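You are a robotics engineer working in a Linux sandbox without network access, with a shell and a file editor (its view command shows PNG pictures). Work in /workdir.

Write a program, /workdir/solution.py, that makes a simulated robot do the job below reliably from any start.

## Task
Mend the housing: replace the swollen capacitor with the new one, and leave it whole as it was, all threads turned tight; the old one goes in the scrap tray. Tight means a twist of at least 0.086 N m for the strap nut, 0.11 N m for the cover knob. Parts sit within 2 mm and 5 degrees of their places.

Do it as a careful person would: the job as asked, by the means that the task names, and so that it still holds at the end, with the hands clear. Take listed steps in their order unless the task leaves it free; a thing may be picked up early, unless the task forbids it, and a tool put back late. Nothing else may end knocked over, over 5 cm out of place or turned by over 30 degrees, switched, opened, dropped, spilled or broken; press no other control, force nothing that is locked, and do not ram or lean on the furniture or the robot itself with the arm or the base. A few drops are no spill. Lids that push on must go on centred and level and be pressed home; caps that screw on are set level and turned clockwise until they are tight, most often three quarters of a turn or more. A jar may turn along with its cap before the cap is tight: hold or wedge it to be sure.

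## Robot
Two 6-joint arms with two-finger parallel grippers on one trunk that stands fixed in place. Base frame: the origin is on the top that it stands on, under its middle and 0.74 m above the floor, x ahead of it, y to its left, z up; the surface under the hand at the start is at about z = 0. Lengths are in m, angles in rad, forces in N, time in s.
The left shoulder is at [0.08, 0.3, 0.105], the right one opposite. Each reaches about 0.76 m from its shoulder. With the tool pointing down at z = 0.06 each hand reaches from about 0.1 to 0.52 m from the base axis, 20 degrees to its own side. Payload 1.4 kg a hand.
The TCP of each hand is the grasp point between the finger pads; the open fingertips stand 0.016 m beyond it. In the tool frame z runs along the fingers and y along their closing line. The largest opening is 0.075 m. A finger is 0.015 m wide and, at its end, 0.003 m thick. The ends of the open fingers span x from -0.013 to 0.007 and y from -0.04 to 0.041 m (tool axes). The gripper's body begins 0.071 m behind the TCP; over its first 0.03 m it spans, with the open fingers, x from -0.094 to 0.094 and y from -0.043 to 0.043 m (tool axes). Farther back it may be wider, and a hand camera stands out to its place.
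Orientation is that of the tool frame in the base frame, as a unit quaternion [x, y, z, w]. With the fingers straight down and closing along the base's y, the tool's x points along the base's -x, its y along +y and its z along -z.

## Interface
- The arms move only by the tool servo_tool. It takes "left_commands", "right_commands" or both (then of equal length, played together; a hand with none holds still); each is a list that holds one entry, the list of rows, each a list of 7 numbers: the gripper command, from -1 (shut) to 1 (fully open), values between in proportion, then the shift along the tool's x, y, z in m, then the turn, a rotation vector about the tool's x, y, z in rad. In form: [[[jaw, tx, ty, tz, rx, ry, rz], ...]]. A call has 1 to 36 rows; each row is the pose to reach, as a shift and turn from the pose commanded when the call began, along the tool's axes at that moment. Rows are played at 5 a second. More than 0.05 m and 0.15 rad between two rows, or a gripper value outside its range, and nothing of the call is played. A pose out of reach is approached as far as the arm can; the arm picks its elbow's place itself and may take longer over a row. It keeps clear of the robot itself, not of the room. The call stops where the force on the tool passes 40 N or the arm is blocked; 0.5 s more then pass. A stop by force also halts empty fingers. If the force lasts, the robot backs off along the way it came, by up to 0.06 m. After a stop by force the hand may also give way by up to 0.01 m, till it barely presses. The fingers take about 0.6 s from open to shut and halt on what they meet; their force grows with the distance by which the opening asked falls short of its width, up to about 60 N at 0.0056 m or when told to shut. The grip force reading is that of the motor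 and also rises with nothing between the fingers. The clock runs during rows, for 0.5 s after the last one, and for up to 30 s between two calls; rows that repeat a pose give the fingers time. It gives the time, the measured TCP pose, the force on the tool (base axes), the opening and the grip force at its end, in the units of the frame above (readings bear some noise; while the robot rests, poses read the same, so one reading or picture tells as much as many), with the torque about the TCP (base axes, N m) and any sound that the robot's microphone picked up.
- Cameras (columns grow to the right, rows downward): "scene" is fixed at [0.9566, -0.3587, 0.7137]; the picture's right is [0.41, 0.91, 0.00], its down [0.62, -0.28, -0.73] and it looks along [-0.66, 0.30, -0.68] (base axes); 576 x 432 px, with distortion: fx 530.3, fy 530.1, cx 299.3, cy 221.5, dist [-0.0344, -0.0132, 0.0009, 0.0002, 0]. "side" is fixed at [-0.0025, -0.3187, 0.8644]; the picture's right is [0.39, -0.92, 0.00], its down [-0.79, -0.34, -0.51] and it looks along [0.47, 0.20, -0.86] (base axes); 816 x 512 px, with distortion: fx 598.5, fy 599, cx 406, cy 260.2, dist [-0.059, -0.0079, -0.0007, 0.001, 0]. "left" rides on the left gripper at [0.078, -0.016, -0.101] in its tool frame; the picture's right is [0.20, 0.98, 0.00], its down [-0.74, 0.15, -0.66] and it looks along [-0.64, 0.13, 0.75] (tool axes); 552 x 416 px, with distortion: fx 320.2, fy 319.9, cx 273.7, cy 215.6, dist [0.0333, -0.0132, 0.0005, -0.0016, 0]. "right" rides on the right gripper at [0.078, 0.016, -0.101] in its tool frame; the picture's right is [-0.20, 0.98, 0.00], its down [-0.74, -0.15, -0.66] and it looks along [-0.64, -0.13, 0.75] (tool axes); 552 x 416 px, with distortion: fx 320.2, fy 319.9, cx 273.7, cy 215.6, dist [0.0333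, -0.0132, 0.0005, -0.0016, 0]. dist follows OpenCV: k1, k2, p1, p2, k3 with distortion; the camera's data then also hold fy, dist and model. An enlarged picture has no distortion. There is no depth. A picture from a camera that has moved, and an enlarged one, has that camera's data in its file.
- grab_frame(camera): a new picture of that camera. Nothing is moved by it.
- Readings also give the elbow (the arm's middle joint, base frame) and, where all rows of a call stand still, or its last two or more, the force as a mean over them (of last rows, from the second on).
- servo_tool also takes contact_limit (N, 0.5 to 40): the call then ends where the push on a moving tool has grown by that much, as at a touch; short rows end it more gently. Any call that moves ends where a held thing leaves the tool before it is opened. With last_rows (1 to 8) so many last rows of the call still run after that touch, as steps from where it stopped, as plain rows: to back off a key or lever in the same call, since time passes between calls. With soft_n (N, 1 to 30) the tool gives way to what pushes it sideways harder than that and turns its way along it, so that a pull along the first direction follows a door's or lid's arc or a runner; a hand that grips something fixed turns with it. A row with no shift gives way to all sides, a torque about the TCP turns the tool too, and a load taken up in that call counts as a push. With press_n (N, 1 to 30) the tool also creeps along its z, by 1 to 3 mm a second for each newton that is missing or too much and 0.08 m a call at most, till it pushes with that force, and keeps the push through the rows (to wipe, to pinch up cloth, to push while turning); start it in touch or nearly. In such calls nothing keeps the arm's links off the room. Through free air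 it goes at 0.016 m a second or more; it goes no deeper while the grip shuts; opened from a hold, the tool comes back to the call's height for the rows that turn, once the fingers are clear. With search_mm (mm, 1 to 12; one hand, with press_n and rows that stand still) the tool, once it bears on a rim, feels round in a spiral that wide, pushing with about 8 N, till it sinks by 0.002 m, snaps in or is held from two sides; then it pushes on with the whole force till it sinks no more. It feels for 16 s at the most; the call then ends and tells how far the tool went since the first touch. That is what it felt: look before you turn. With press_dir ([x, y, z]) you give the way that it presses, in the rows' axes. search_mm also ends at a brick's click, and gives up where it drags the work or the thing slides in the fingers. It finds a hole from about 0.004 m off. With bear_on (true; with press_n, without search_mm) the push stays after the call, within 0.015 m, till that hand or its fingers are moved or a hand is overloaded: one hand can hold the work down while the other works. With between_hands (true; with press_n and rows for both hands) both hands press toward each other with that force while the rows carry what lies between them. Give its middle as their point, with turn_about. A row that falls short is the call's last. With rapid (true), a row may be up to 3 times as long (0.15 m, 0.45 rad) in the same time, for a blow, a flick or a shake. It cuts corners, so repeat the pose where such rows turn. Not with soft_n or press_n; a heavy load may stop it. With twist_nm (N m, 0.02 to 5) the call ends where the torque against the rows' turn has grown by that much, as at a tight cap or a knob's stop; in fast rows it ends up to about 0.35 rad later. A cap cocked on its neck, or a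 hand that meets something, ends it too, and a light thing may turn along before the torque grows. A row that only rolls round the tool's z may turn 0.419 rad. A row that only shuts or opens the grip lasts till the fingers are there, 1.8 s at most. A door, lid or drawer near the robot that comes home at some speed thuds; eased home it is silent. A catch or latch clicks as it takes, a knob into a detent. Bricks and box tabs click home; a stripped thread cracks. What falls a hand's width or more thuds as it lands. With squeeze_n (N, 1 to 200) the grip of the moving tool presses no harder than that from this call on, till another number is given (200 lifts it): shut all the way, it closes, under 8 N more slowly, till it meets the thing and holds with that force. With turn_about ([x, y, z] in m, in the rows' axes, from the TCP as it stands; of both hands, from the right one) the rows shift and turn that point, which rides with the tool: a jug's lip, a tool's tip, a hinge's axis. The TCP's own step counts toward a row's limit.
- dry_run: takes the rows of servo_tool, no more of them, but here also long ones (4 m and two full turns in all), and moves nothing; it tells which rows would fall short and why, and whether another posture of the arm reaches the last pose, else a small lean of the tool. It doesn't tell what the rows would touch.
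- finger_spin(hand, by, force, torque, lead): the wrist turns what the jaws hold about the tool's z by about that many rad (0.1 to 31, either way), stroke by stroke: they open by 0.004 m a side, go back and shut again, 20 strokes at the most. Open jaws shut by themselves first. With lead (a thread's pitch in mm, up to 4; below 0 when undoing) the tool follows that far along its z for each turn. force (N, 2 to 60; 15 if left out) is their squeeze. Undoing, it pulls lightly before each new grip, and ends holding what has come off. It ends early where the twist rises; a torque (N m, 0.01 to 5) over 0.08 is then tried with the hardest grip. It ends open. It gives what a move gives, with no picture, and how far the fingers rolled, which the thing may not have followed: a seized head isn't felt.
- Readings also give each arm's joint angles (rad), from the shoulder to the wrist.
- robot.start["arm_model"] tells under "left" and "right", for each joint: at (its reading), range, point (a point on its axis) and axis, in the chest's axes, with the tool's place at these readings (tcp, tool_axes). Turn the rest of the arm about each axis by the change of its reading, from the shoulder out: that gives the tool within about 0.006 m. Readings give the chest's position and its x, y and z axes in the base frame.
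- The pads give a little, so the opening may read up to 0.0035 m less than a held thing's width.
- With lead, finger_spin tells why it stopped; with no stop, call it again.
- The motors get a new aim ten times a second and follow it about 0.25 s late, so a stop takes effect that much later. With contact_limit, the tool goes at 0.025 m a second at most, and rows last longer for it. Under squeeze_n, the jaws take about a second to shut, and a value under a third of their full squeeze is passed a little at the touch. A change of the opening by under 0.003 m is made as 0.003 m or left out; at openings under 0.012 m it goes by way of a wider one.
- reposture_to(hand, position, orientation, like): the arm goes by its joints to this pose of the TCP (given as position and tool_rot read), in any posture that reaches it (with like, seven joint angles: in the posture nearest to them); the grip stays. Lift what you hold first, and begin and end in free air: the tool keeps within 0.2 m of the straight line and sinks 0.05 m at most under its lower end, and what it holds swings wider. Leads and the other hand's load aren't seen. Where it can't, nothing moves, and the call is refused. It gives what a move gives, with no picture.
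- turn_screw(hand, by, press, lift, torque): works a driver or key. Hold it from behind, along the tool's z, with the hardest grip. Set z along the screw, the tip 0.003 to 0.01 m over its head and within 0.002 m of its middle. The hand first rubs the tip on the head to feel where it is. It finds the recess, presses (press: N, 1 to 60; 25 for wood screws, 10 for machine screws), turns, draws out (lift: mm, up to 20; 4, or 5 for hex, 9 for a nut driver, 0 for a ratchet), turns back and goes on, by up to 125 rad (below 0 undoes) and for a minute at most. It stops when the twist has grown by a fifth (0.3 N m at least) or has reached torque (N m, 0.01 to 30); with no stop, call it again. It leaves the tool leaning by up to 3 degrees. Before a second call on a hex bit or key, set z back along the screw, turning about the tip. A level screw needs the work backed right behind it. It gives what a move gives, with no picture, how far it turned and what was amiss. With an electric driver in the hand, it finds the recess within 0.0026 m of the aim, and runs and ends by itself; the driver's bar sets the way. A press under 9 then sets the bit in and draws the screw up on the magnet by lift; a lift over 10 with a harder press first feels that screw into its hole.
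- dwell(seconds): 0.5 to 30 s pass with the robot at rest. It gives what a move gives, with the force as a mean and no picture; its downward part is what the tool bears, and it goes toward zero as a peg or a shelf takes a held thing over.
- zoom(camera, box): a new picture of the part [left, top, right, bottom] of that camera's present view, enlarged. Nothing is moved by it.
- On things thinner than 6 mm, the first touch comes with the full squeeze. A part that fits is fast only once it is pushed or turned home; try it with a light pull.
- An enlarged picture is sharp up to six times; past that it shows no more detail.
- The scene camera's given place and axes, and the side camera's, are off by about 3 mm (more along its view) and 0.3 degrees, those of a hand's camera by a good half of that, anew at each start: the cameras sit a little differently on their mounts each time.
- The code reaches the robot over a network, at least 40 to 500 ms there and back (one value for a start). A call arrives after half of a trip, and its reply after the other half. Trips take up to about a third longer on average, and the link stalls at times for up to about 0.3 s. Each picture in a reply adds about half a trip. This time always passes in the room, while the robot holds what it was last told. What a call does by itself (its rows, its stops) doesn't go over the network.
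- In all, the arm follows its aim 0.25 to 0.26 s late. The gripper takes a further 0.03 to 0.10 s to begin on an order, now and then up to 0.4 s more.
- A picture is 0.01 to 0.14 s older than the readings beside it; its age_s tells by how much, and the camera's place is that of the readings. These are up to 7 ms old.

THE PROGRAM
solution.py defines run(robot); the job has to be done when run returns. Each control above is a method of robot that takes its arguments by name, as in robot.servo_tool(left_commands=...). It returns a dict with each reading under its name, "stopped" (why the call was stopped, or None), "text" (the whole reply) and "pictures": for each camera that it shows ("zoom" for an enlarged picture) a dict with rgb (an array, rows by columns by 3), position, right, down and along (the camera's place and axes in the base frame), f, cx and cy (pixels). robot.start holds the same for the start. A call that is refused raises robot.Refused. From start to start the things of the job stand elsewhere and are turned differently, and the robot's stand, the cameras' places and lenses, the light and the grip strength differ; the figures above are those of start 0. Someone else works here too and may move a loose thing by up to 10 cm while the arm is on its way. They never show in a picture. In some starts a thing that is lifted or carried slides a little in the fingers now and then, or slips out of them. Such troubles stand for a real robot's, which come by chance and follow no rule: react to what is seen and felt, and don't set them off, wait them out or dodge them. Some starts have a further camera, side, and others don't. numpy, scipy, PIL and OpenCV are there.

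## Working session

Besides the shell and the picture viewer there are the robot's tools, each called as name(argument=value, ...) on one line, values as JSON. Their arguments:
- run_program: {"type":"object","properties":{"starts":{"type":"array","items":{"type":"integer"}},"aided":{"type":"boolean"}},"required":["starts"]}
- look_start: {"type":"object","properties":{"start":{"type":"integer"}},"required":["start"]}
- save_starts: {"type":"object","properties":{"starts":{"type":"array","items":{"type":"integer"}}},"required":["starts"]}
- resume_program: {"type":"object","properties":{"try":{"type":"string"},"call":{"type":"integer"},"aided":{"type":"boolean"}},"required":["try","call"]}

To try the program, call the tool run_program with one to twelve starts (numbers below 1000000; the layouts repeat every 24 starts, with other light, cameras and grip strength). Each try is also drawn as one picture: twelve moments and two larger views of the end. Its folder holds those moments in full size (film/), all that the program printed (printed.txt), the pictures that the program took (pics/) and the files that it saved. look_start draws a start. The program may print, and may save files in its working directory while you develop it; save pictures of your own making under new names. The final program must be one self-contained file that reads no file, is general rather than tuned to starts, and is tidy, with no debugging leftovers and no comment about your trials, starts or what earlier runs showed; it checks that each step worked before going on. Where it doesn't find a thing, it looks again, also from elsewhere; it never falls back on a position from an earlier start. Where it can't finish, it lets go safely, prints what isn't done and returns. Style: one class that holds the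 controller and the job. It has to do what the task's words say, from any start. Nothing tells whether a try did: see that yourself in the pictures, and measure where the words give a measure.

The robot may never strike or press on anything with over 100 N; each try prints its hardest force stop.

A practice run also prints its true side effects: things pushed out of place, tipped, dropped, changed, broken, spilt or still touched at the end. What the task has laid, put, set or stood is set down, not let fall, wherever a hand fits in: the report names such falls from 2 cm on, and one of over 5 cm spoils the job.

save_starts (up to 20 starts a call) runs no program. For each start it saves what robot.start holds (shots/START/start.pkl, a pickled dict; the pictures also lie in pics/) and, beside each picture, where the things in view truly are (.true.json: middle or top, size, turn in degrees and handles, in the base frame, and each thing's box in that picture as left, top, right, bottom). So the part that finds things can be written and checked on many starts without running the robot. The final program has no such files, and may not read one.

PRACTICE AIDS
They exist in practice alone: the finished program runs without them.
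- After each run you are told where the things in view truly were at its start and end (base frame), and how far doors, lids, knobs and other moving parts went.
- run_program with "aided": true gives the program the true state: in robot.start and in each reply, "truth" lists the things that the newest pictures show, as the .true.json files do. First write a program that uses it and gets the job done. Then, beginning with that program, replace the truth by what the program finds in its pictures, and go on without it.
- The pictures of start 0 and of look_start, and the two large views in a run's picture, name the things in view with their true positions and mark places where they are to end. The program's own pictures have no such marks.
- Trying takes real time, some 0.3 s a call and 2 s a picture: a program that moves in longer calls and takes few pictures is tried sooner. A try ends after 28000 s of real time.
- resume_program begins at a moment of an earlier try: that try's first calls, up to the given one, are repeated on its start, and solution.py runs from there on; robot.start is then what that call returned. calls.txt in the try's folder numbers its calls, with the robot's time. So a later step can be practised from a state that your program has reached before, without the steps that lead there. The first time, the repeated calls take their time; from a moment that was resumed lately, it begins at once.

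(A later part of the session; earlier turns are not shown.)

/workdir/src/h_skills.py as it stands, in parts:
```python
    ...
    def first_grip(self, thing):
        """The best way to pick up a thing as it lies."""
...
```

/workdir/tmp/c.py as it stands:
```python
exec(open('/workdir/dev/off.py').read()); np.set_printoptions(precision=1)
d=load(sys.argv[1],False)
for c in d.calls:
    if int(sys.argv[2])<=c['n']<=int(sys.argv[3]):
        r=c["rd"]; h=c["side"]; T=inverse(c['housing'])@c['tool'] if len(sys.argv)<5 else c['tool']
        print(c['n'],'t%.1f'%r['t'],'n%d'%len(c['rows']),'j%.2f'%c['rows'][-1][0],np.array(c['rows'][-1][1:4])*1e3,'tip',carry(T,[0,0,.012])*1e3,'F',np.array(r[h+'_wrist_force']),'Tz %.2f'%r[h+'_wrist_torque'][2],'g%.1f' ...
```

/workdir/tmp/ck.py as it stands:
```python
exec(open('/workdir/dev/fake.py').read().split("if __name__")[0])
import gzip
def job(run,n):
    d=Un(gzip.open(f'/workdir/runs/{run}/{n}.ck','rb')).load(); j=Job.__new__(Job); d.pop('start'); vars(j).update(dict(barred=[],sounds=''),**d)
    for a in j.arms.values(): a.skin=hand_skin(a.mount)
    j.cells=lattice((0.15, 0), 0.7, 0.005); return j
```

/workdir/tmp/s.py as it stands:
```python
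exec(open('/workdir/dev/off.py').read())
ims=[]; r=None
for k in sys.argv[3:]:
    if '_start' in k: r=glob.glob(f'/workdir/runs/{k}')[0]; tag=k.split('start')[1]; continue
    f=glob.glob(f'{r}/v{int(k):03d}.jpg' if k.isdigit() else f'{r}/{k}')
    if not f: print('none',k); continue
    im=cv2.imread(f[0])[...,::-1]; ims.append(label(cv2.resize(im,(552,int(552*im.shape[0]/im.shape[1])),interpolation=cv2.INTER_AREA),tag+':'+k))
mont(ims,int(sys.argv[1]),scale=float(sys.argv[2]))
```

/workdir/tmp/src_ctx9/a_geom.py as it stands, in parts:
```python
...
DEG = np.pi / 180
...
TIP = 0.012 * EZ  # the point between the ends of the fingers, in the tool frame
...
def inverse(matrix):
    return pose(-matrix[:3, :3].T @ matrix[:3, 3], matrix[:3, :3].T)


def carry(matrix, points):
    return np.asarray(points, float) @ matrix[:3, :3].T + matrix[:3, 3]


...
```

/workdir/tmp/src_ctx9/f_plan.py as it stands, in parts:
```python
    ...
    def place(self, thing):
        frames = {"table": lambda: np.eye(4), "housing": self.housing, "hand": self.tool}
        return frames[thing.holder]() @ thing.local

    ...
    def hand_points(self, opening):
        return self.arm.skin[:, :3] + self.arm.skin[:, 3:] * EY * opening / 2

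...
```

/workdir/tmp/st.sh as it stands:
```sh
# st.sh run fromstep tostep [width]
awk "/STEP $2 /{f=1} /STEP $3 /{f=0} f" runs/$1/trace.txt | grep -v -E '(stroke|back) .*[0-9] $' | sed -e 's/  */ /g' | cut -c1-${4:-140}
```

```bash
cd /workdir && grep -n -E "STEP|!!" runs/041_start123/trace.txt | cut -c1-170; bash tmp/st.sh 041_start123 13 14 150 | head -120
```

```text
1:0 0 == STEP 0 find the things real 0
2:2 0 == STEP 1 choose an arm real 29
3:2 0 == STEP 2 measure the housing real 29
9:12 24 == STEP 3 find the new capacitor real 44
13:17 29 == STEP 4 stand the new capacitor ready real 61
32:60 91 == STEP 5 take the knob off real 108
68:114 222 == STEP 6 take the cover off real 210
82:143 264 == STEP 7 take the nut 1 off real 242
119:198 396 == STEP 8 take the nut 2 off real 328
153:246 521 !! Mishap the nut 2 slipped out of the fingers @ take_off>park>set_down>approach>play>command>command
154:247 522 == STEP 9 take the strap off real 403
164:266 547 == STEP 10 put the old capacitor in the tray real 418
176:297 592 == STEP 11 fit the new capacitor real 449
191:330 637 == STEP 12 fit the strap real 483
208:375 682 == STEP 13 fit the nut 2 real 516
267:502 827 !! Mishap the nut 2 does not stay upright @ put_on>fetch>stand_up
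322:623 949 !! Mishap the nut 2 does not stay upright @ put_on>fetch>stand_up
366:735 1074 !! Mishap the nut 2 does not go onto its seat @ put_on>start_thread>seat
396:811 1166 !! Mishap the nut 2 does not go onto its seat @ put_on>start_thread>seat
404:824 1182 !! Mishap the nut 2 slipped out of the fingers @ put_on>start_thread>seat>travel>approach>play>command>command
414:841 1209 !! Mishap the nut 2 slipped out of the fingers @ put_on>start_thread>seat>travel>approach>play>command>command
422:864 1254 !! Mishap the nut 2 slipped out of the fingers @ put_on>fetch>stand_up>set_down>approach>play>command>command
429:885 1282 !! Mishap a place is out of the arm's reach @ put_on>fetch>stand_up>pick>slide
375 682 == STEP 13 fit the nut 2 real 516
381 689 make_out nut 2 d[-35.4 11.7 -5. ] r[87.9 6.1 -3.9] sup 0.91 n98 v60 err[ 2. -3. -13.] tilt 88/90
381 689 spot nut 2 d[-35.4 11.7 -5. ] r[87.9 6.1 -3.9] err[ 2. -3. -13.] tilt 88/90
384 697 sight nut 2 d[-5.2 0.4 10.8] r[-0.3 -0. 0.1] sup 0.88 n97 v61 err[-3. -2. -2.] tilt 88/90
386 698 sight nut 2 d[ 0.2 -0.4 0.8] r[0.4 0. 0.1] sup 0.83 n97 v62 err[-3. -3. -1.] tilt 88/90
390 703 grasp nut 2 lean 0 r 230
391 705 gap 16.3/17.0
393 707 sight_held nut 2 d[-1.7 0.2 0.4] r[0. 0.5 0. ] sup 0.95 n43 v63
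395 712 sight_held nut 2 d[-0.1 -0.1 0.1] r[-0. 0.1 -0. ] sup 0.95 n44 v64
397 715 press 4 -> -2.5 off [-1.3 -0.5] F [ 0.3 -0.9 4.7] <genexpr>
398 716 press 9 -> -2.7 off [-1.3 -0.5] F [ 1.1 -1.2 7.3] <genexpr>
398 716 release nut 2 table [308.2 240.4 5.9] tilt 90
402 719 sight nut 2 d[-0.4 0.5 1.3] r[0.4 0.5 2.8] sup 0.81 n97 v65 err[-3. -1. -1.] tilt 89/90
405 723 sight nut 2 d[-1.5 1.8 0.9] r[-0.1 -0.1 -2.9] sup 0.89 n96 v66 err[-4. 1. 0.] tilt 90/90
407 725 sight nut 2 d[ 2.6 -1.9 -0.7] r[ 0.2 0.2 -1.2] sup 0.87 n95 v67 err[-2. -1. -1.] tilt 89/90
411 729 grasp nut 2 lean 51 r 243
412 731 gap 16.0/17.0
414 733 sight_held nut 2 d[-0.2 0.2 0.3] r[0. 2.5 0. ] sup 0.92 n51 v68
416 739 sight_held nut 2 d[0.2 0.1 0.4] r[-0. 0.5 -0. ] sup 0.92 n63 v69
418 742 press 4 -> -1.7 off [ 2.2 -0.5] F [0.5 0.5 2.4] <genexpr>
419 743 press 9 -> -2.3 off [ 6.3 -2.5] F [-2.5 0.3 5.1] <genexpr>
419 743 release nut 2 table [317.6 244.2 6.5] tilt 85
423 746 sight nut 2 d[-2.1 -1.2 1.4] r[ 0.8 -2.8 -0.4] sup 0.88 n96 v70 err[-3. -4. 0.] tilt 88/90
426 748 sight nut 2 d[0.1 0.1 0. ] r[ 0.1 -0.3 -0.3] sup 0.90 n96 v71 err[-3. -3. 0.] tilt 88/90
428 750 sight nut 2 d[-1.7 -0.4 0.9] r[ 0.5 -1.6 1. ] sup 0.87 n95 v72 err[-5. -4. 1.] tilt 90/90
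432 755 grasp nut 2 lean 49 r 247
433 757 gap 16.1/17.0
435 758 sight_held nut 2 d[ 0.1 -0.3 1.9] r[-0. 3. -0.] sup 0.80 n51 v73
437 760 sight_held nut 2 d[-0.5 0.2 0.1] r[ 0. -0.7 0. ] sup 0.92 n51 v74
439 763 press 4 -> -0.5 off [ 4.4 -1.1] F [-2.3 -0.1 2.7] <genexpr>
439 763 release nut 2 table [315.6 246. 8.5] tilt 92
443 767 sight nut 2 d[ 0.8 -0.3 0.1] r[-0.6 1.9 -0.6] sup 0.92 n96 v75 err[-4. -5. 1.] tilt 90/90
446 769 sight nut 2 d[ 0.7 0.9 -0.8] r[-0.3 1.1 -0.3] sup 0.92 n96 v76 err[-4. -4. -0.] tilt 89/90
448 771 sight nut 2 d[-1.5 -0.6 0.8] r[ 0.3 -1.1 0.3] sup 0.89 n94 v77 err[-5. -5. 1.] tilt 90/90
451 774 grasp nut 2 lean 51 r 248
452 777 gap 15.9/17.0
454 778 sight_held nut 2 d[-0.7 -0.5 1.4] r[0. 1.1 0. ] sup 0.86 n57 v78
456 780 sight_held nut 2 d[-0.2 0.2 0.3] r[0. 0.3 0. ] sup 0.89 n55 v79
458 783 press 4 -> -0.6 off [ 3.5 -1.6] F [-0.4 -0.2 3.3] <genexpr>
458 783 release nut 2 table [314.7 245.3 8.2] tilt 90
462 787 sight nut 2 d[0.6 0.2 0.2] r[-0.4 1.4 0.2] sup 0.94 n96 v80 err[-4. -4. 1.] tilt 89/90
465 789 sight nut 2 d[ 0.4 0.2 -0.4] r[-0.2 0.6 -0.7] sup 0.89 n96 v81 err[-4. -4. 0.] tilt 88/90
467 791 sight nut 2 d[-1.4 -0.6 0.6] r[ 0.3 -1.2 0.6] sup 0.86 n95 v82 err[-5. -5. 1.] tilt 90/90
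471 795 grasp nut 2 lean 49 r 248
472 797 gap 15.9/17.0
474 799 sight_held nut 2 d[-0.7 -0.4 1.8] r[0. 2.4 0. ] sup 0.84 n55 v83
476 800 sight_held nut 2 d[-0.4 -0. 0.6] r[0. 0.3 0. ] sup 0.87 n54 v84
478 804 press 4 -> -0.7 off [ 4.9 -1.6] F [-0.8 -1.5 3.5] <genexpr>
478 804 release nut 2 table [316.6 245.2 8.2] tilt 91
482 807 sight nut 2 d[ 0.9 -0.3 0.4] r[-0.4 1.4 -0.4] sup 0.94 n96 v85 err[-4. -4. 1.] tilt 89/90
485 809 sight nut 2 d[ 0.2 0.3 -0.8] r[-0.1 0.5 0.2] sup 0.95 n96 v86 err[-4. -3. -0.] tilt 89/90
487 811 sight nut 2 d[-1.2 -0.1 0.7] r[ 0.2 -0.6 0.2] sup 0.91 n94 v87 err[-5. -4. 1.] tilt 89/90
491 815 grasp nut 2 lean 51 r 251
492 817 gap 15.9/17.0
494 819 sight_held nut 2 d[-0.7 -0.3 1.2] r[0. 1.1 0. ] sup 0.89 n53 v88
496 820 sight_held nut 2 d[-0.2 0.3 1.3] r[-0. 2.5 -0. ] sup 0.90 n62 v89
498 823 press 4 -> -1.1 off [ 4.3 -0.4] F [-0.1 -1.2 2. ] <genexpr>
498 823 release nut 2 table [316.3 246.8 7.8] tilt 88
502 827 sight nut 2 d[ 1.1 -0.6 0.7] r[ 0.1 -0.4 -0.2] sup 0.93 n95 v90 err[-4. -4. 1.] tilt 89/90
502 827 !! Mishap the nut 2 does not stay upright @ put_on>fetch>stand_up
506 830 sight nut 2 d[ 0.6 0.7 -0.5] r[-0.2 0.6 0. ] sup 0.91 n96 v91 err[-4. -4. 0.] tilt 88/90
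508 832 sight nut 2 d[-1.5 -0.4 0.5] r[ 0.3 -1. 0.8] sup 0.91 n95 v92 err[-5. -4. 1.] tilt 89/90
512 836 grasp nut 2 lean 49 r 251
513 839 gap 16.0/17.0
515 840 sight_held nut 2 d[-1.2 -0.5 1.8] r[0. 2.4 0. ] sup 0.82 n56 v93
517 842 sight_held nut 2 d[-0.2 0.3 0.5] r[0. 1. 0.] sup 0.89 n55 v94
519 845 press 4 -> -0.8 off [3.4 0.5] F [-0.1 1.3 3.1] <genexpr>
519 845 release nut 2 table [314.8 247.7 8.2] tilt 90
523 848 sight nut 2 d[ 0.4 -0. -0.1] r[-0.4 1.2 -0.4] sup 0.91 n95 v95 err[-5. -4. 0.] tilt 89/90
526 851 sight nut 2 d[ 0.9 0.6 -0. ] r[-0.1 0.4 -0.3] sup 0.91 n97 v96 err[-4. -3. 0.] tilt 88/90
528 852 sight nut 2 d[-1.9 -0.5 0.7] r[ 0.3 -0.9 0.7] sup 0.91 n95 v97 err[-6. -4. 1.] tilt 89/90
532 856 grasp nut 2 lean 49 r 245
533 858 gap 16.0/17.0
535 860 sight_held nut 2 d[ 0.1 -0.4 1.8] r[-0. 3. -0.] sup 0.85 n52 v98
537 862 sight_held nut 2 d[-0.1 0.4 0.4] r[0. 1.5 0. ] sup 0.90 n48 v99
539 864 press 4 -> -1.0 off [2.6 0.9] F [-0.7 -0.9 3.6] <genexpr>
539 864 release nut 2 table [313.7 248.1 8. ] tilt 89
543 868 sight nut 2 d[-0. -0.7 0.3] r[-0.2 0.6 0.3] sup 0.94 n96 v100 err[-4. -4. 0.] tilt 89/90
546 870 sight nut 2 d[ 1.1 0.7 -0.4] r[-0.1 0.4 -0.8] sup 0.91 n96 v101 err[-3. -4. -0.] tilt 88/90
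548 872 sight nut 2 d[-1.5 -0.3 0.9] r[ 0.3 -1.1 1. ] sup 0.89 n95 v102 err[-4. -4. 1.] tilt 89/90
552 876 grasp nut 2 lean 49 r 247
553 878 gap 15.9/17.0
555 880 sight_held nut 2 d[-0.5 -0.4 1.5] r[0. 0.2 0. ] sup 0.86 n58 v103
557 882 sight_held nut 2 d[-0.5 0.1 0.8] r[ 0. -0. 0.] sup 0.88 n59 v104
559 884 press 4 -> -0.9 off [ 3.4 -0.8] F [ 0.2 -0.1 3.9] <genexpr>
559 884 release nut 2 table [315.2 246.1 8.1] tilt 91
563 888 sight nut 2 d[-0.6 -0.3 0. ] r[-0.7 2.4 -0.7] sup 0.89 n96 v105 err[-3. -4. 0.] tilt 89/90
566 890 sight nut 2 d[ 0.3 0.2 -0.3] r[-0.2 0.6 -0.4] sup 0.89 n96 v106 err[-3. -3. -0.] tilt 88/90
568 892 sight nut 2 d[-1.7 -0.4 0.8] r[ 0.3 -0.9 0.6] sup 0.88 n95 v107 err[-5. -4. 1.] tilt 89/90
572 896 grasp nut 2 lean 49 r 246
573 899 gap 15.9/17.0
575 900 sight_held nut 2 d[-0.4 -0.3 1.9] r[0. 1.8 0. ] sup 0.83 n52 v108
577 902 sight_held nut 2 d[-0.3 0.2 1. ] r[0. 1.5 0. ] sup 0.88 n52 v109
579 905 press 4 -> -1.0 off [ 2.9 -0.4] F [-0.1 -0.3 3.9] <genexpr>
579 905 release nut 2 table [314.8 246.7 7.9] tilt 89
583 908 sight nut 2 d[-0.8 -0.3 0.4] r[-0.2 0.7 0.1] sup 0.94 n96 v110 err[-4. -4. 0.] tilt 89/90
586 911 sight nut 2 d[ 0.6 0.6 -0.6] r[-0.1 0.5 -0.2] sup 0.91 n96 v111 err[-3. -4. -0.] tilt 88/90
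588 912 sight nut 2 d[-1.1 -0.4 0.9] r[ 0.4 -1.5 0.5] sup 0.90 n95 v112 err[-4. -4. 1.] tilt 90/90
592 917 grasp nut 2 lean 49 r 246
593 919 gap 15.9/17.0
595 921 sight_held nut 2 d[-0.2 -0.3 1.7] r[0. 2.4 0. ] sup 0.89 n55 v113
597 922 sight_held nut 2 d[-0.3 0.2 1. ] r[0. 1.7 0. ] sup 0.85 n52 v114
599 925 press 4 -> -1.0 off [ 3.1 -1.1] F [-0.8 -0.2 1.8] <genexpr>
599 925 release nut 2 table [314.9 246.1 7.9] tilt 89
603 928 sight nut 2 d[-0.6 -1. 0.1] r[-0.2 0.8 0.3] sup 0.92 n96 v115 err[-3. -5. 0.] tilt 88/90
606 930 sight nut 2 d[ 0.4 0.9 -0.4] r[-0.1 0.3 0.2] sup 0.91 n96 v116 err[-3. -4. -0.] tilt 88/90
608 932 sight nut 2 d[-1.3 -0.6 0.9] r[ 0.4 -1.2 -0.1] sup 0.87 n95 v117 err[-4. -4. 1.] tilt 89/90
612 937 grasp nut 2 lean 49 r 247
613 939 gap 16.0/17.0
615 940 sight_held nut 2 d[-0.4 -0.3 2.2] r[-0. 3.3 -0. ] sup 0.88 n51 v118
617 942 sight_held nut 2 d[-0.1 0.1 0.8] r[-0. 1.9 -0. ] sup 0.84 n50 v119
619 945 press 4 -> -1.0 off [ 3.9 -0.5] F [-1.9 1. 3.3] <genexpr>
619 945 release nut 2 table [315.4 246.6 7.9] tilt 89
623 949 sight nut 2 d[-0.4 -0.2 0.7] r[ 0.1 -0.3 0. ] sup 0.92 n96 v120 err[-5. -4. 1.] tilt 89/90
623 949 !! Mishap the nut 2 does not stay upright @ put_on>fetch>stand_up
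627 952 sight nut 2 d[ 0.7 0.6 -0.8] r[-0.3 1.1 -0. ] sup 0.93 n96 v121 err[-4. -4. 0.] tilt 88/90
629 954 sight nut 2 d[-1.6 -0.3 0.7] r[ 0.3 -0.8 0.6] sup 0.89 n94 v122 err[-6. -4. 1.] tilt 89/90
633 958 grasp nut 2 lean 51 r 247
634 960 gap 15.9/17.0
636 962 sight_held nut 2 d[-0.7 -0.2 1.7] r[0. 0.5 0. ] sup 0.84 n55 v123
```

```bash
cd /workdir && sed -n 146,154p runs/041_start123/trace.txt | sed -e 's/  */ /g' | cut -c1-150; echo ...; sed -n 327,440p runs/041_start123/trace.txt | sed -e 's/  */ /g' | cut -c1-150
```

```text
237 492 back -3.14 pull 0 raised 4.0 d[ 0.4 -1.1 -0.5] gap 24.1 Tz 0.05 
239 497 stroke 3.14 pull 6 raised 4.0 d[-1.7 1.6 0.8] gap 16.0 Tz -0.01 
240 501 back -3.14 pull 0 raised 4.4 d[0.5 0.5 0.1] gap 24.1 Tz 0.05 
241 506 stroke 3.14 pull 6 raised 4.4 d[-1.5 0.1 1. ] gap 16.1 Tz 0.01 
242 509 back -3.14 pull 0 raised 4.8 d[ 0.3 -0.4 0.2] gap 24.1 Tz 0.04 
243 514 stroke 3.14 pull 6 raised 4.8 d[0. 0.2 5.8] gap 16.1 Tz -0.01 
246 521 call stopped in row 13 (left hand): the held thing left the tool; the comma F [ 0.8 -0.3 -0.9]
246 521 !! Mishap the nut 2 slipped out of the fingers @ take_off>park>set_down>approach>play>command>command
247 522 == STEP 9 take the strap off real 403
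...
636 962 sight_held nut 2 d[-0.7 -0.2 1.7] r[0. 0.5 0. ] sup 0.84 n55 v123
638 964 sight_held nut 2 d[-0.3 0.1 0.8] r[0. 0.9 0. ] sup 0.84 n56 v124
640 967 press 4 -> -1.0 off [ 3.8 -0.3] F [-1.2 -1.1 3.7] <genexpr>
640 967 release nut 2 table [315.5 246.6 8. ] tilt 90
644 970 sight nut 2 d[-0.5 -1. 0.3] r[-0.2 0.6 -0.5] sup 0.91 n96 v125 err[-4. -4. 0.] tilt 89/90
647 973 sight nut 2 d[ 0.3 0.7 -0.3] r[-0.3 1. 0.2] sup 0.89 n96 v126 err[-4. -3. 0.] tilt 88/90
649 975 sight nut 2 d[-2. -0.6 0.7] r[ 0.3 -1.1 0.8] sup 0.88 n95 v127 err[-5. -4. 1.] tilt 89/90
653 979 grasp nut 2 lean 51 r 247
654 981 gap 16.0/17.0
656 983 sight_held nut 2 d[-0.4 0.6 8.8] r[-1.1 6.6 -0.8] sup 0.99 n70 v128
658 988 sight_held nut 2 d[ 0.3 -0.1 -0.6] r[ 0. -0.5 0. ] sup 0.91 n69 v129
660 991 press 4 -> -1.1 off [-4. -2.7] F [-0.1 0.6 2.2] <genexpr>
660 991 release nut 2 table [300.8 241.9 -0.6] tilt 0
664 995 sight nut 2 d[-2.2 -2. -0.9] r[ 0. 0. -0.] sup 0.92 n92 v130 err[-3. -2. -2.] tilt 0/180
664 995 range lean 0.22 span 3.15
667 1000 sight nut 2 d[1. 0.9 0.4] r[0. 0. 0.] sup 0.86 n97 v131 err[-2. -1. -1.] tilt 0/180
669 1002 sight nut 2 d[ 0.7 0.2 -0.1] r[ 0. 0. -0.] sup 0.80 n97 v132 err[-2. -1. -1.] tilt 0/180
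673 1006 grasp nut 2 lean 13 r 245
674 1008 gap 16.9/17.0
675 1010 range lean 0.22 span 3.15
678 1015 sight_held nut 2 d[ 0.2 0.1 -0.2] r[ 0. 1.2 -0. ] sup 0.87 n55 v134
678 1015 sight_housing housing d[-0.1 0. 0. ] r[0. 0. 0.] err[-1. -2. -1.] mis 2
683 1021 press 3 -> 3.8 off [-1. 0.4] F [ 0.8 -0.3 7.1] rests
689 1027 press 3 -> 3.5 off [-2.1 0.4] F [ 2.5 -1.4 7.9] rests
692 1028 sight_held nut 2 d[-1.1 0.1 -0.5] r[ 0. -1.7 -0. ] sup 0.84 n49 v136
692 1028 sight_housing housing d[-0.1 0.1 0. ] r[ 0. 0. -0.1] err[-1. -2. -1.] mis 2
697 1034 press 3 -> 4.2 off [-0. 0.5] F [ 2.4 -1. 8.7] rests
703 1040 press 3 -> 3.7 off [-2.3 0.9] F [ 1.3 -1.2 7.8] rests
706 1041 sight_held nut 2 d[ 0. 0. -0.1] r[ 0. -0.7 -0. ] sup 0.86 n49 v138
706 1041 sight_housing housing d[ 0.1 -0.1 0. ] r[0. 0. 0.1] err[-1. -2. -1.] mis 3
711 1047 press 3 -> 4.1 off [-0. -0.] F [-2.3 0.3 5.3] rests
717 1053 press 3 -> 4.3 off [ 0.1 -0.2] F [-1. 0.8 5.8] rests
720 1054 sight_held nut 2 d[-0. -0. -0.1] r[ 0. -0.2 -0. ] sup 0.84 n49 v140
720 1054 sight_housing housing d[-0. 0.1 0. ] r[ 0. 0. -0.] err[-1. -2. -1.] mis 2
725 1060 press 3 -> 4.1 off [-1.5 0.3] F [ 2.1 -0.2 7.2] rests
728 1066 sight_held nut 2 d[ 0.2 -0. -0.1] r[ 0. 2.8 -0. ] sup 0.87 n49 v141
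731 1070 press 4 -> -2.8 off [-2. -0.6] F [-0.4 0.7 5.7] <genexpr>
732 1071 press 9 -> -3.1 off [-1.7 -0.3] F [-1.6 0. 9.1] <genexpr>
732 1071 release nut 2 table [308.3 254.6 -3.1] tilt 0
735 1074 !! Mishap the nut 2 does not go onto its seat @ put_on>start_thread>seat
736 1076 range lean 0.22 span 3.15
739 1078 sight nut 2 d[-0.7 0.8 0.6] r[ 0. 0. -0.] sup 0.85 n97 v142 err[-2. -1. -2.] tilt 0/180
741 1080 sight nut 2 d[ 0.2 -0.4 0.3] r[ 0. 0. -0.] sup 0.81 n97 v143 err[-2. -1. -2.] tilt 0/180
745 1085 grasp nut 2 lean 13 r 249
746 1086 gap 16.1/17.0
747 1088 range lean 0.22 span 3.15
750 1093 sight_held nut 2 d[-0.3 0.3 -0. ] r[ 0. -0.8 -0. ] sup 0.87 n47 v145
750 1093 sight_housing housing d[-0. 0. 0.] r[0. 0. 0.] err[-1. -2. -1.] mis 2
755 1099 press 3 -> -4.6 off [0.4 0.3] F [-0.8 0.9 -0.3] rests
756 1103 stroke -3.15 pull 9 raised 0.5 d[-0.8 0.3 7.8] gap 16.1 Tz 0.00 
758 1107 back 3.15 pull 0 raised 0.5 d[ 1.7 0. 11.7] gap 16.1 Tz -0.03 
764 1113 press 3 -> 4.7 off [-0.1 -0.1] F [ 1.4 -0.5 8.4] rests
767 1114 sight_held nut 2 d[-0.1 0.1 0.3] r[ 0. -0.6 -0. ] sup 0.89 n47 v147
767 1114 sight_housing housing d[0. 0. 0.] r[ 0. 0. -0.] err[-1. -2. -1.] mis 3
772 1120 press 3 -> 4.5 off [-0.4 0.3] F [ 1.5 -0.9 7.3] rests
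776 1124 press 3 -> 4.3 off [-0.1 -0.7] F [-0.1 -0.5 6.5] rests
779 1125 sight_held nut 2 d[-0.2 -0.1 0.3] r[ 0. -0.4 -0. ] sup 0.85 n47 v149
779 1125 sight_housing housing d[ 0.1 -0.1 0. ] r[0. 0. 0.] err[-1. -2. -1.] mis 2
784 1131 press 3 -> 4.7 off [ 0.2 -0.2] F [ 3.2 -0.8 5.9] rests
790 1138 press 3 -> -4.0 off [-0.7 -0.8] F [-2.3 0.7 -0.8] rests
791 1141 stroke -3.15 pull 9 raised 1.1 d[ 0.6 -1. 10.2] gap 16.1 Tz -0.03 
793 1145 back 3.14 pull 0 raised 1.1 d[ 1.6 0.5 14.4] gap 16.1 Tz -0.04 
796 1146 sight_held nut 2 d[0. 0.1 0.1] r[ 0. -0.1 -0. ] sup 0.90 n48 v151
796 1146 sight_housing housing d[ 0.1 -0.2 0. ] r[ 0. 0. -0.] err[-1. -3. -1.] mis 4
801 1152 press 3 -> 4.5 off [-0.5 0.1] F [ 2.2 -0.7 7. ] rests
804 1157 sight_held nut 2 d[ 0.2 -0.1 -0.1] r[ 0. 2.7 -0. ] sup 0.87 n47 v152
807 1161 press 4 -> -2.4 off [-1.3 -0.1] F [-0.7 -2.5 7. ] <genexpr>
808 1162 press 9 -> -2.5 off [-1.3 -0. ] F [-0.5 0.4 9.6] <genexpr>
808 1162 release nut 2 table [308.6 254.9 -2.5] tilt 0
811 1166 !! Mishap the nut 2 does not go onto its seat @ put_on>start_thread>seat
812 1167 range lean 0.22 span 3.15
815 1170 sight nut 2 d[-1.1 -0.5 0.6] r[0. 0. 0.] sup 0.87 n97 v153 err[-2. -2. -2.] tilt 0/180
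817 1171 sight nut 2 d[0.7 0.2 0.1] r[0. 0. 0.] sup 0.79 n97 v154 err[-2. -1. -2.] tilt 0/180
821 1176 grasp nut 2 lean 13 r 251
822 1178 gap 16.1/17.0
823 1180 range lean 0.22 span 3.15
824 1182 call stopped in row 4 (left hand): the held thing left the tool; the comman F [1.8 0.6 0.2]
824 1182 !! Mishap the nut 2 slipped out of the fingers @ put_on>start_thread>seat>travel>approach>play>command>command
830 1186 make_out nut 2 d[-1.1 3.5 -0.4] r[ 0. 0. -0.1] sup 0.86 n96 v157 err[-3. -3. -0.] tilt 0/180
830 1186 spot nut 2 d[-1.1 3.5 -0.4] r[ 0. 0. -0.1] err[-3. -3. -0.] tilt 0/180
830 1186 range lean 0.22 span 3.15
833 1193 sight nut 2 d[-0.1 1. -0.5] r[ 0. 0. -0.] sup 0.87 n97 v158 err[-3. -2. -1.] tilt 0/180
835 1195 sight nut 2 d[ 1.1 0.1 -0.9] r[0. 0. 0.] sup 0.81 n97 v159 err[-2. -2. -2.] tilt 0/180
838 1199 grasp nut 2 lean 12 r 251
839 1201 gap 16.1/17.0
840 1202 range lean 0.22 span 3.15
841 1209 call stopped in row 17 (left hand): the held thing left the tool; the comma F [-0.9 0.6 -0.7]
841 1209 !! Mishap the nut 2 slipped out of the fingers @ put_on>start_thread>seat>travel>approach>play>command>command
847 1214 make_out nut 2 d[ 12.1 -29.3 23. ] r[-44.2 79.8 24.9] sup 0.87 n97 v162 err[-2. -2. -1.] tilt 90/90
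847 1214 spot nut 2 d[ 12.1 -29.3 23. ] r[-44.2 79.8 24.9] err[-2. -2. -1.] tilt 90/90
850 1227 sight nut 2 d[0. 0. 0.] r[0. 0. 0.] sup 0.88 n25 v163 err[-2. -2. -1.] tilt 90/90
852 1229 sight nut 2 d[0. 0. 0.] r[0. 0. 0.] sup 1.00 n13 v164 err[-2. -2. -1.] tilt 90/90
856 1233 grasp nut 2 lean 0 r 360
858 1240 gap 19.1/17.0
862 1244 sight_held nut 2 d[ 3.1 -12.7 -3.3] r[ -2.8 -34.8 9.7] sup 0.89 n56 v165
864 1254 !! Mishap the nut 2 slipped out of the fingers @ put_on>fetch>stand_up>set_down>approach>play>command>command
874 1265 make_out nut 2 d[-4.6 58.3 15.9] r[ 88.1 -32. 26.2] sup 0.91 n98 v168 err[ 1. -0. -8.] tilt 93/90
874 1265 spot nut 2 d[-4.6 58.3 15.9] r[ 88.1 -32. 26.2] err[ 1. -0. -8.] tilt 93/90
877 1272 sight nut 2 d[-3.4 -1. 7.6] r[-2.4 0.1 1.3] sup 0.75 n96 v169 err[-2. -1. -1.] tilt 90/90
879 1274 sight nut 2 d[-0.1 -3.6 0.9] r[-0.5 0. 0.1] sup 0.77 n95 v170 err[-2. -5. 0.] tilt 90/90
883 1279 grasp nut 2 lean 51 r 233
885 1282 gap 16.1/17.0
885 1282 !! Mishap a place is out of the arm's reach @ put_on>fetch>stand_up>pick>slide
890 1290 sight_held False nut 2 d[0. 0. 0.] r[0. 0. 0.] sup 0.52 n71 v171
893 1296 call stopped in row 7 (left hand): the force on the tool passed its limit a F [-1.2 0.2 3.9]
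894 1298 == END
```

View /workdir/runs/041_start123/film.png

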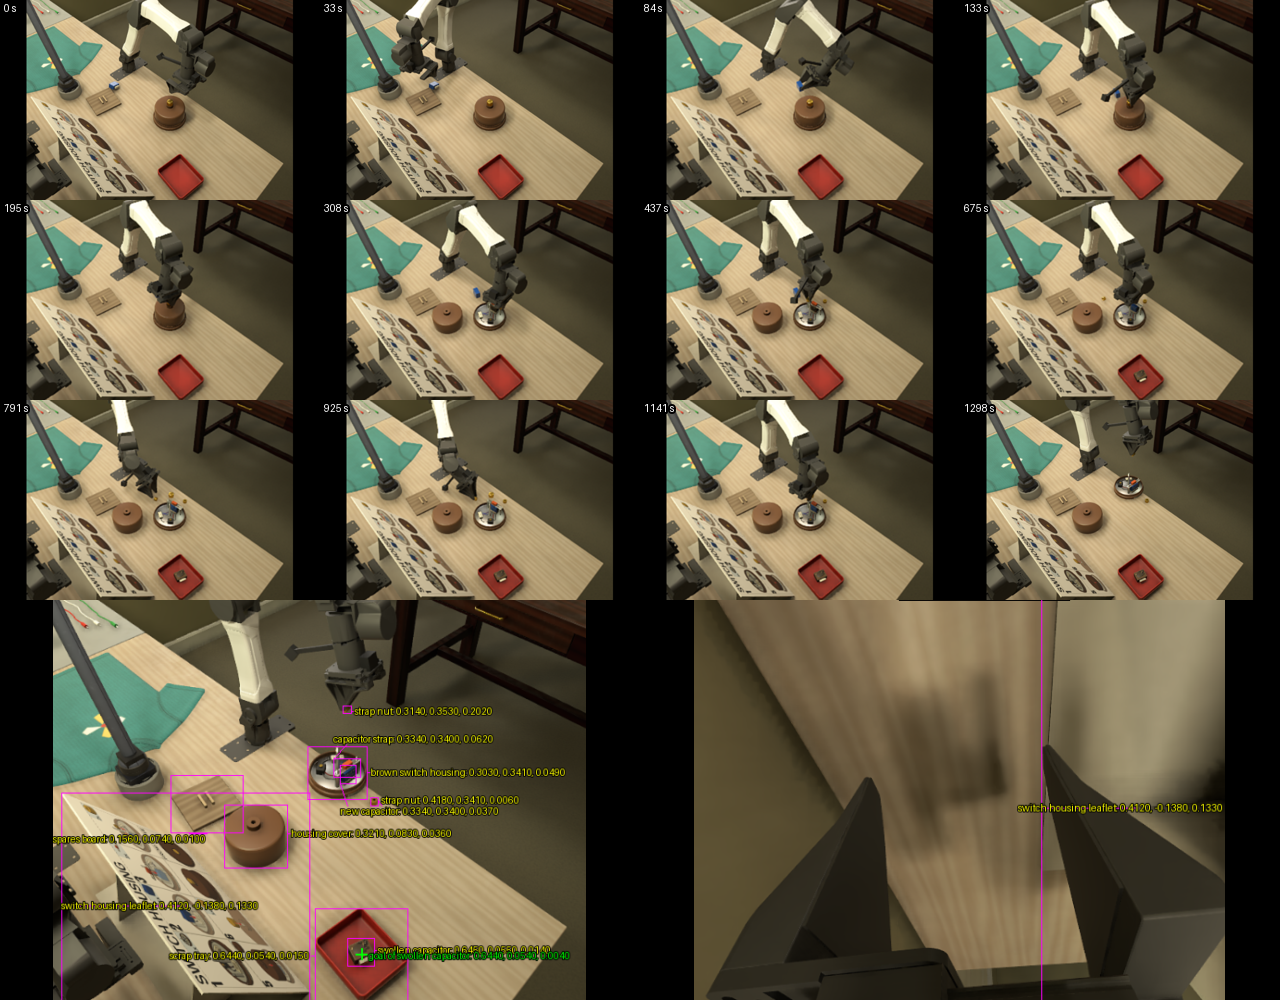

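```bash
cd /workdir && python3 tmp/c.py 041_start123 864 894 200; python3 tmp/s.py 4 0.6 041_start123 130 131 132 134 61 62 162 163 165 168 169 171; ls runs/041_start123/film
```

```text
864 t1253.9 n25 j-1.00 [  65.9 -179.5    9.8] tip [284.5 296.   85.7] F [ 7.4 -7.2  7.1] Tz -0.29 g4.8 L [-3.5  6.5  9.  -5.5  2.  -4. ] 
866 t1256.2 n1 j-0.69 [0. 0. 0.] tip [280.4 303.7  78.4] F [ 6.6 -6.2  4.6] Tz -0.23 g12.5 L [-3.5  5.1  6.1  5.5 -2.  -4. ] 
868 t1258.7 n1 j1.00 [0. 0. 0.] tip [257.2 322.4  71.8] F [-0.6  0.4  3.6] Tz 0.06 g74.9 L [ 3.5 -2.1 -9.  -5.5 -2.   1. ] 
870 t1263.1 n11 j1.00 [ 27.6 -47.3 -32.4] tip [298.6 304.2  90.1] F [0.7 1.2 0.4] Tz 0.06 g75.0 L [ 3.5 -6.5 -9.   2.1 -2.   4. ] 
872 t1264.7 n2 j1.00 [-0.7 49.2 -2.2] tip [303.8 346.3  96.2] F [-1.7 -0.6 -0.9] Tz -0.01 g75.0 L [-3.5  4.8 -9.   5.5  2.   3.1] 
875 t1268.8 n1 j-0.12 [0. 0. 0.] tip [305.  346.7  96.3] F [-0.3  0.   0.4] Tz -0.02 g33.0 L [-2.7  1.2 -4.4  5.5  2.   1.1] 
876 t1272.4 n14 j-0.12 [ 15.  -18.5  39.9] tip [292.1 334.3  56. ] F [ 2.6 -1.9  0.4] Tz 0.00 g33.0 L [3.4 3.7 3.5 5.5 2.  4. ] 
878 t1274.2 n2 j-0.12 [ 7.6  2.5 15.9] tip [291.1 340.1  42.4] F [0.7 0.2 1.5] Tz -0.01 g33.1 L [-3.5  3.8  9.  -5.2  0.7 -2.1] 
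880 t1276.1 n3 j-0.12 [11.7  1.8 13.3] tip [291.9 344.   29.6] F [ 0.6 -4.4  7.2] Tz 0.11 g33.1 L [-1.6  6.5  9.  -5.5 -2.   4. ] 
881 t1277.0 n1 j-0.12 [3.9 1.7 1.6] tip [291.2 343.7  28.9] F [-0.6 -2.8  8. ] Tz 0.07 g33.0 L [-3.5  6.5  9.  -5.5 -2.   4. ] 
882 t1278.0 n1 j-0.12 [2.8 1.2 2. ] tip [291.5 343.3  27.8] F [-0.2 -3.5  7.8] Tz 0.08 g33.0 L [-3.5  6.5  9.  -5.5 -2.   4. ] 
883 t1278.9 n1 j-0.12 [1.7 1.4 1.6] tip [291.4 343.4  27.7] F [-0.3 -5.5 11. ] Tz 0.13 g33.0 L [-3.5  6.5  9.  -5.5 -2.   4. ] 
885 t1282.3 n1 j-1.00 [0. 0. 0.] tip [300.3 346.9  22.3] F [ 3.1 -1.4  4.9] Tz -0.01 g16.1 L [ 3.5 -6.5 -6.2  5.5 -2.   1.5] s
887 t1284.8 n3 j-1.00 [-20.   -2.2 -14.3] tip [299.5 344.7  37. ] F [ 1.5  0.  -1.2] Tz -0.02 g16.1 L [ 3.5 -6.5 -9.   5.5  2.  -1. ] 
889 t1290.1 n14 j-1.00 [-5.7  0.6 -2.2] tip [304.5 349.1  47.7] F [-1.6 -0.7  1.7] Tz 0.46 g16.1 L [ 3.5  6.5 -3.1  5.5 -2.  -4. ] 
892 t1294.0 n3 j-1.00 [14.3 -9.  32.4] tip [304.7 348.1  44. ] F [ 0.2  6.1 25.2] Tz 0.83 g16.0 L [ 3.5  6.5  9.  -5.5 -2.  -4. ] 
893 t1296.0 n12 j-1.00 [14.  -8.4 41.6] tip [306.3 350.2  46.4] F [-1.2  0.2  3.9] Tz 0.15 g16.1 L [0. 0. 0. 0. 0. 0.] 
894 t1297.7 n5 j-1.00 [ -13.9    6.7 -163.6] tip [308.1 350.1 204. ] F [1.8 1.4 0.9] Tz 0.02 g16.0 L [ 3.5 -6.5 -9.   5.5  2.   4. ] 
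00_0s.png
01_33s.png
02_84s.png
03_133s.png
04_195s.png
05_308s.png
06_437s.png
07_675s.png
08_791s.png
09_925s.png
10_1141s.png
11_1298s.png
```

View /workdir/tmp/a.png

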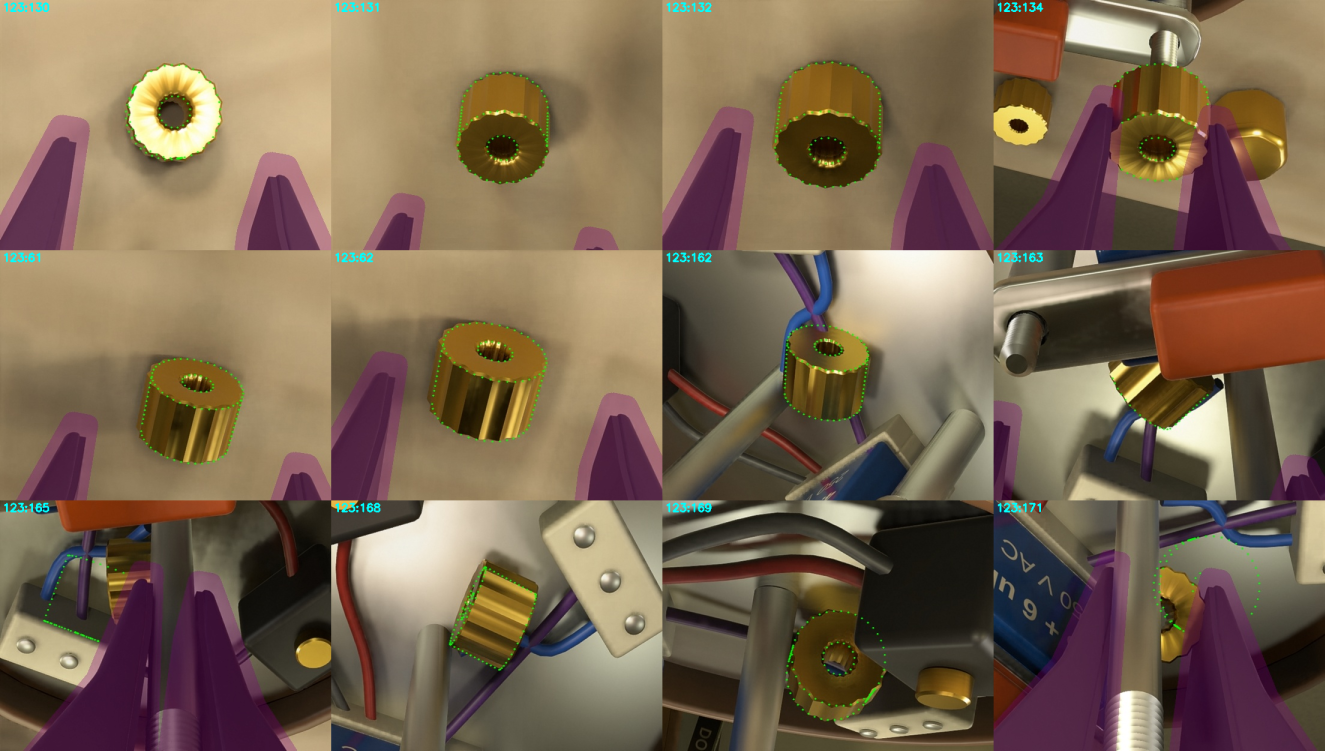

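```bash
cd /workdir && python3 tmp/c.py 041_start123 848 864 200; sed -n 845,866p runs/041_start123/calls.txt | cut -c1-200
```

```text
848 t1220.6 n1 j0.23 [0. 0. 0.] tip [363.1 254.2  88.1] F [1.5 0.1 1. ] Tz -0.01 g48.2 L [ 0.2  1.6 -9.   5.5  2.  -1.2] 
849 t1227.1 n24 j0.23 [  1.5 -49.7  41.1] tip [406.8 221.8  64.8] F [0.3 0.1 1.3] Tz 0.02 g45.2 L [ 2.5  6.5  3.5 -5.5  2.  -0.7] 
851 t1228.7 n3 j0.23 [-1.2  1.5 23.9] tip [408.2 220.9  39.8] F [-0.1  0.4  1.6] Tz -0.05 g45.2 L [ 1.9  1.9  6.9 -5.5  1.5  3.1] 
853 t1230.3 n3 j0.23 [ 0.4  0.7 18.9] tip [409.5 221.1  20.9] F [ 0.3 -0.1  1.7] Tz -0.02 g45.1 L [ 1.6 -1.4  9.  -5.5 -0.   1.4] 
854 t1231.2 n1 j0.23 [-0.1  0.5 -3.7] tip [410.  220.9  21. ] F [ 1.7 -0.3  1.4] Tz 0.00 g45.2 L [ 0.2 -6.5  3.2  3.5 -2.  -0.3] 
855 t1232.1 n1 j0.23 [ 0.2  2.  -4. ] tip [409.4 221.2  22.4] F [-1.5  0.  -0.4] Tz 0.00 g45.2 L [-0.2 -6.5 -5.4  4.4 -2.  -1.8] 
856 t1233.0 n1 j0.23 [-0.1  0.7 -0.5] tip [410.8 220.5  23.2] F [-2.3 -0.7 -1.4] Tz 0.00 g45.2 L [-1.3 -6.5 -4.3  5.5 -2.  -1.3] 
858 t1239.9 n1 j-1.00 [0. 0. 0.] tip [418.1 218.2  24.2] F [ 2.6 -1.6 -0.2] Tz 0.00 g19.1 L [ 2.  -2.2 -6.   5.5 -0.7  4. ] s
861 t1244.1 n5 j-1.00 [  1.6   1.9 -44. ] tip [418.7 214.2  54.8] F [ 3.6 -0.9 -8.3] Tz -0.02 g7.7 L [ 0.5 -6.5 -9.   5.5  2.   4. ] 
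864 t1253.9 n25 j-1.00 [  65.9 -179.5    9.8] tip [284.5 296.   85.7] F [ 7.4 -7.2  7.1] Tz -0.29 g4.8 L [-3.5  6.5  9.  -5.5  2.  -4. ] 
845 1214.7 s grab_frame
846 1215.0 s zoom
847 1215.7 s zoom
848 1220.6 s servo_tool
849 1227.1 s servo_tool
850 1227.2 s zoom
851 1228.7 s servo_tool
852 1228.9 s zoom
853 1230.3 s servo_tool
854 1231.2 s servo_tool
855 1232.1 s servo_tool
856 1233.0 s servo_tool
857 1238.7 s servo_tool
858 1239.9 s dwell
859 1241.8 s servo_tool
860 1243.0 s dwell
861 1244.1 s dwell
862 1244.3 s zoom
863 1252.7 s servo_tool
864 1253.9 s dwell
865 1255.0 s servo_tool
866 1256.2 s dwell
```

```bash
cd /workdir && for f in runs/0[2-4]*/trace.txt; do n=$(grep -c "held thing left" $f); s=$(grep -c "STEP" $f); [ $s -gt 8 ] && echo -n "$(echo $f | cut -d/ -f2 | sed s/_start/:/)=$n "; done; echo; grep -h "slipped" runs/0[2-4]*/trace.txt | cut -c1-110; sed -n 60,111p src/c_world.py; cat > tmp/n1.py <<'EOF'
exec(open('/workdir/tmp/ck.py').read())
j=job('041_start123',602); t=j.things['nut 2']
goal,w,o=j.first_grip(t); print('grip',w,o,np.arccos(-goal[2,2])/DEG)
loc=inverse(goal)@j.place(t); t.holder,t.local,t.square,t.width=("hand",loc,True,w); j.held=t
grip=inverse(loc); print('slant',np.arccos(-grip[2,2])/DEG,'tip in nut',carry(grip,TIP)*1e3,'lowest',carry(grip,j.hand_points(0.029))[:,2].min()*1e3)
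EOF
python3 tmp/n1.py
```

```text
029:0=0 031:12=0 031:8=0 032:1=0 032:11=0 032:17=0 032:20=1 032:3=0 032:6=0 032:7=0 033:72=0 033:73=0 033:77=0 033:83=3 033:91=0 038:108=0 038:116=0 038:73=0 038:80=0 038:98=0 038:99=0 040:104=0 040:109=0 040:115=0 040:116=0 040:119=0 040:73=0 041:103=0 041:121=0 041:122=0 041:123=3 041:124=0 041:125=2 041:126=0 041:127=0 041:128=0 041:99=0 
31 53 !! Mishap the new capacitor slipped out of the fingers @ prepare>stand_up>set_down>approach>play>command
246 521 !! Mishap the nut 2 slipped out of the fingers @ take_off>park>set_down>approach>play>command>command
824 1182 !! Mishap the nut 2 slipped out of the fingers @ put_on>start_thread>seat>travel>approach>play>comman
841 1209 !! Mishap the nut 2 slipped out of the fingers @ put_on>start_thread>seat>travel>approach>play>comman
864 1254 !! Mishap the nut 2 slipped out of the fingers @ put_on>fetch>stand_up>set_down>approach>play>command
611 1145 !! Mishap the knob slipped out of the fingers @ put_on>fetch>stand_up>set_down>approach>play>command>
        if top < 0.016:
            heights = np.maximum(heights, top * (distances(points + (top - MM) * EZ, solid) < 0))
    return points + heights[:, None] * EZ


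MAST = [drum(0, 0, 47, 0, 90), (pose((-0.075, 0, 0.34), rot(-EY * 0.26)), np.array([0.032, 0.6]))]
LINK = 0.05  # radius of the arm's links
FINGER = [(15.9, -6, 2.5), (-15.5, -32, 8), (-38, -55, 17), (-49, -96, 22), (-66, -96, 22)]  # z, back edge and thickness in mm


def finger_solids(gap):
    """Convex pieces that cover the fingers and the slide behind them, in the tool frame."""
    pieces = [corners((-0.096, -0.06, -0.09), (-0.003, 0.06, -0.066))]
    for side in (1, -1):
        slabs = [np.array([[x * MM, side * (gap / 2 + depth * MM), z * MM] for x in (7, back) for depth in (0, thick)])
                 for z, back, thick in FINGER]
        pieces += [np.vstack(pair) for pair in zip(slabs, slabs[1:])]
    return pieces


def hand_skin(mount):
    """Points on the hand in the tool frame, each with the way in which it moves as the fingers open."""
    depths, backs, thicknesses = np.array(FINGER[::-1]).T
    levels = np.r_[np.arange(15.9, -22, -3), np.arange(-26, -64, -6)]
    finger = np.vstack([skin(brick((7 + back) / 2, thick / 2, 7 - back, thick, z, z), (3.5 if z > -22 else 8) * MM)
                        for z, back, thick in zip(levels, np.interp(levels, depths, backs), np.interp(levels, depths, thicknesses))])
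    finger = np.unique(finger, axis=0)
    stalk = np.linspace((0, 0, -0.1), mount[:3, 3] - 0.012 * mount[:3, 2], 8)
    body = np.vstack([skin(brick(-44, 0, 104, 86, -90, -62), 14 * MM), skin(drum(-44, 0, 32, -150, -90), 20 * MM),
                      skin((mount @ pose((0, 0, -0.012)), np.full(3, 0.026)), 10 * MM), stalk + 0.008 * EZ])
    return np.vstack([np.c_[finger, np.ones(len(finger))], np.c_[finger * (1, -1, 1), -np.ones(len(finger))],
                      np.c_[body, np.zeros(len(body))]])


def link_points(points):
    """Points along the arm, from above the shoulder to the wrist."""
    return np.vstack([np.linspace(points[1], points[2], 7)[2:], np.linspace(points[2], points[3], 7)[1:], points[4:]])


def finger_outline(gap):
    def shape(eye):
        parts = []
        for side in (1, -1):
            def at(x, depth, z):
                return np.array([x * MM, side * (gap / 2 + depth * MM), z * MM])
            parts.append(edge(at(6, 3.3, 11), at(6, 7.7, -13), side * EY, 1))
            parts.append(edge(at(5, 0.3, 15.9), at(5, 1.7, 15.9), EZ, 1, 0.4 * MM))
            if side * eye[1] < gap / 2 - 6 * MM:
                parts.append(edge(at(-7.9, 0, 12), at(-27.1, 0.5, -10), -side * EY, 1))
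                parts.append(edge(at(4, 0, 14.6), at(-2.5, 0, 14.6), -side * EY, 1))
        return np.vstack(parts)
    return shape
grip 0.017 0.033 49.0
slant 39.89774207610506 tip in nut [0.35 4.06 5.51] lowest -8.496605846672733
```

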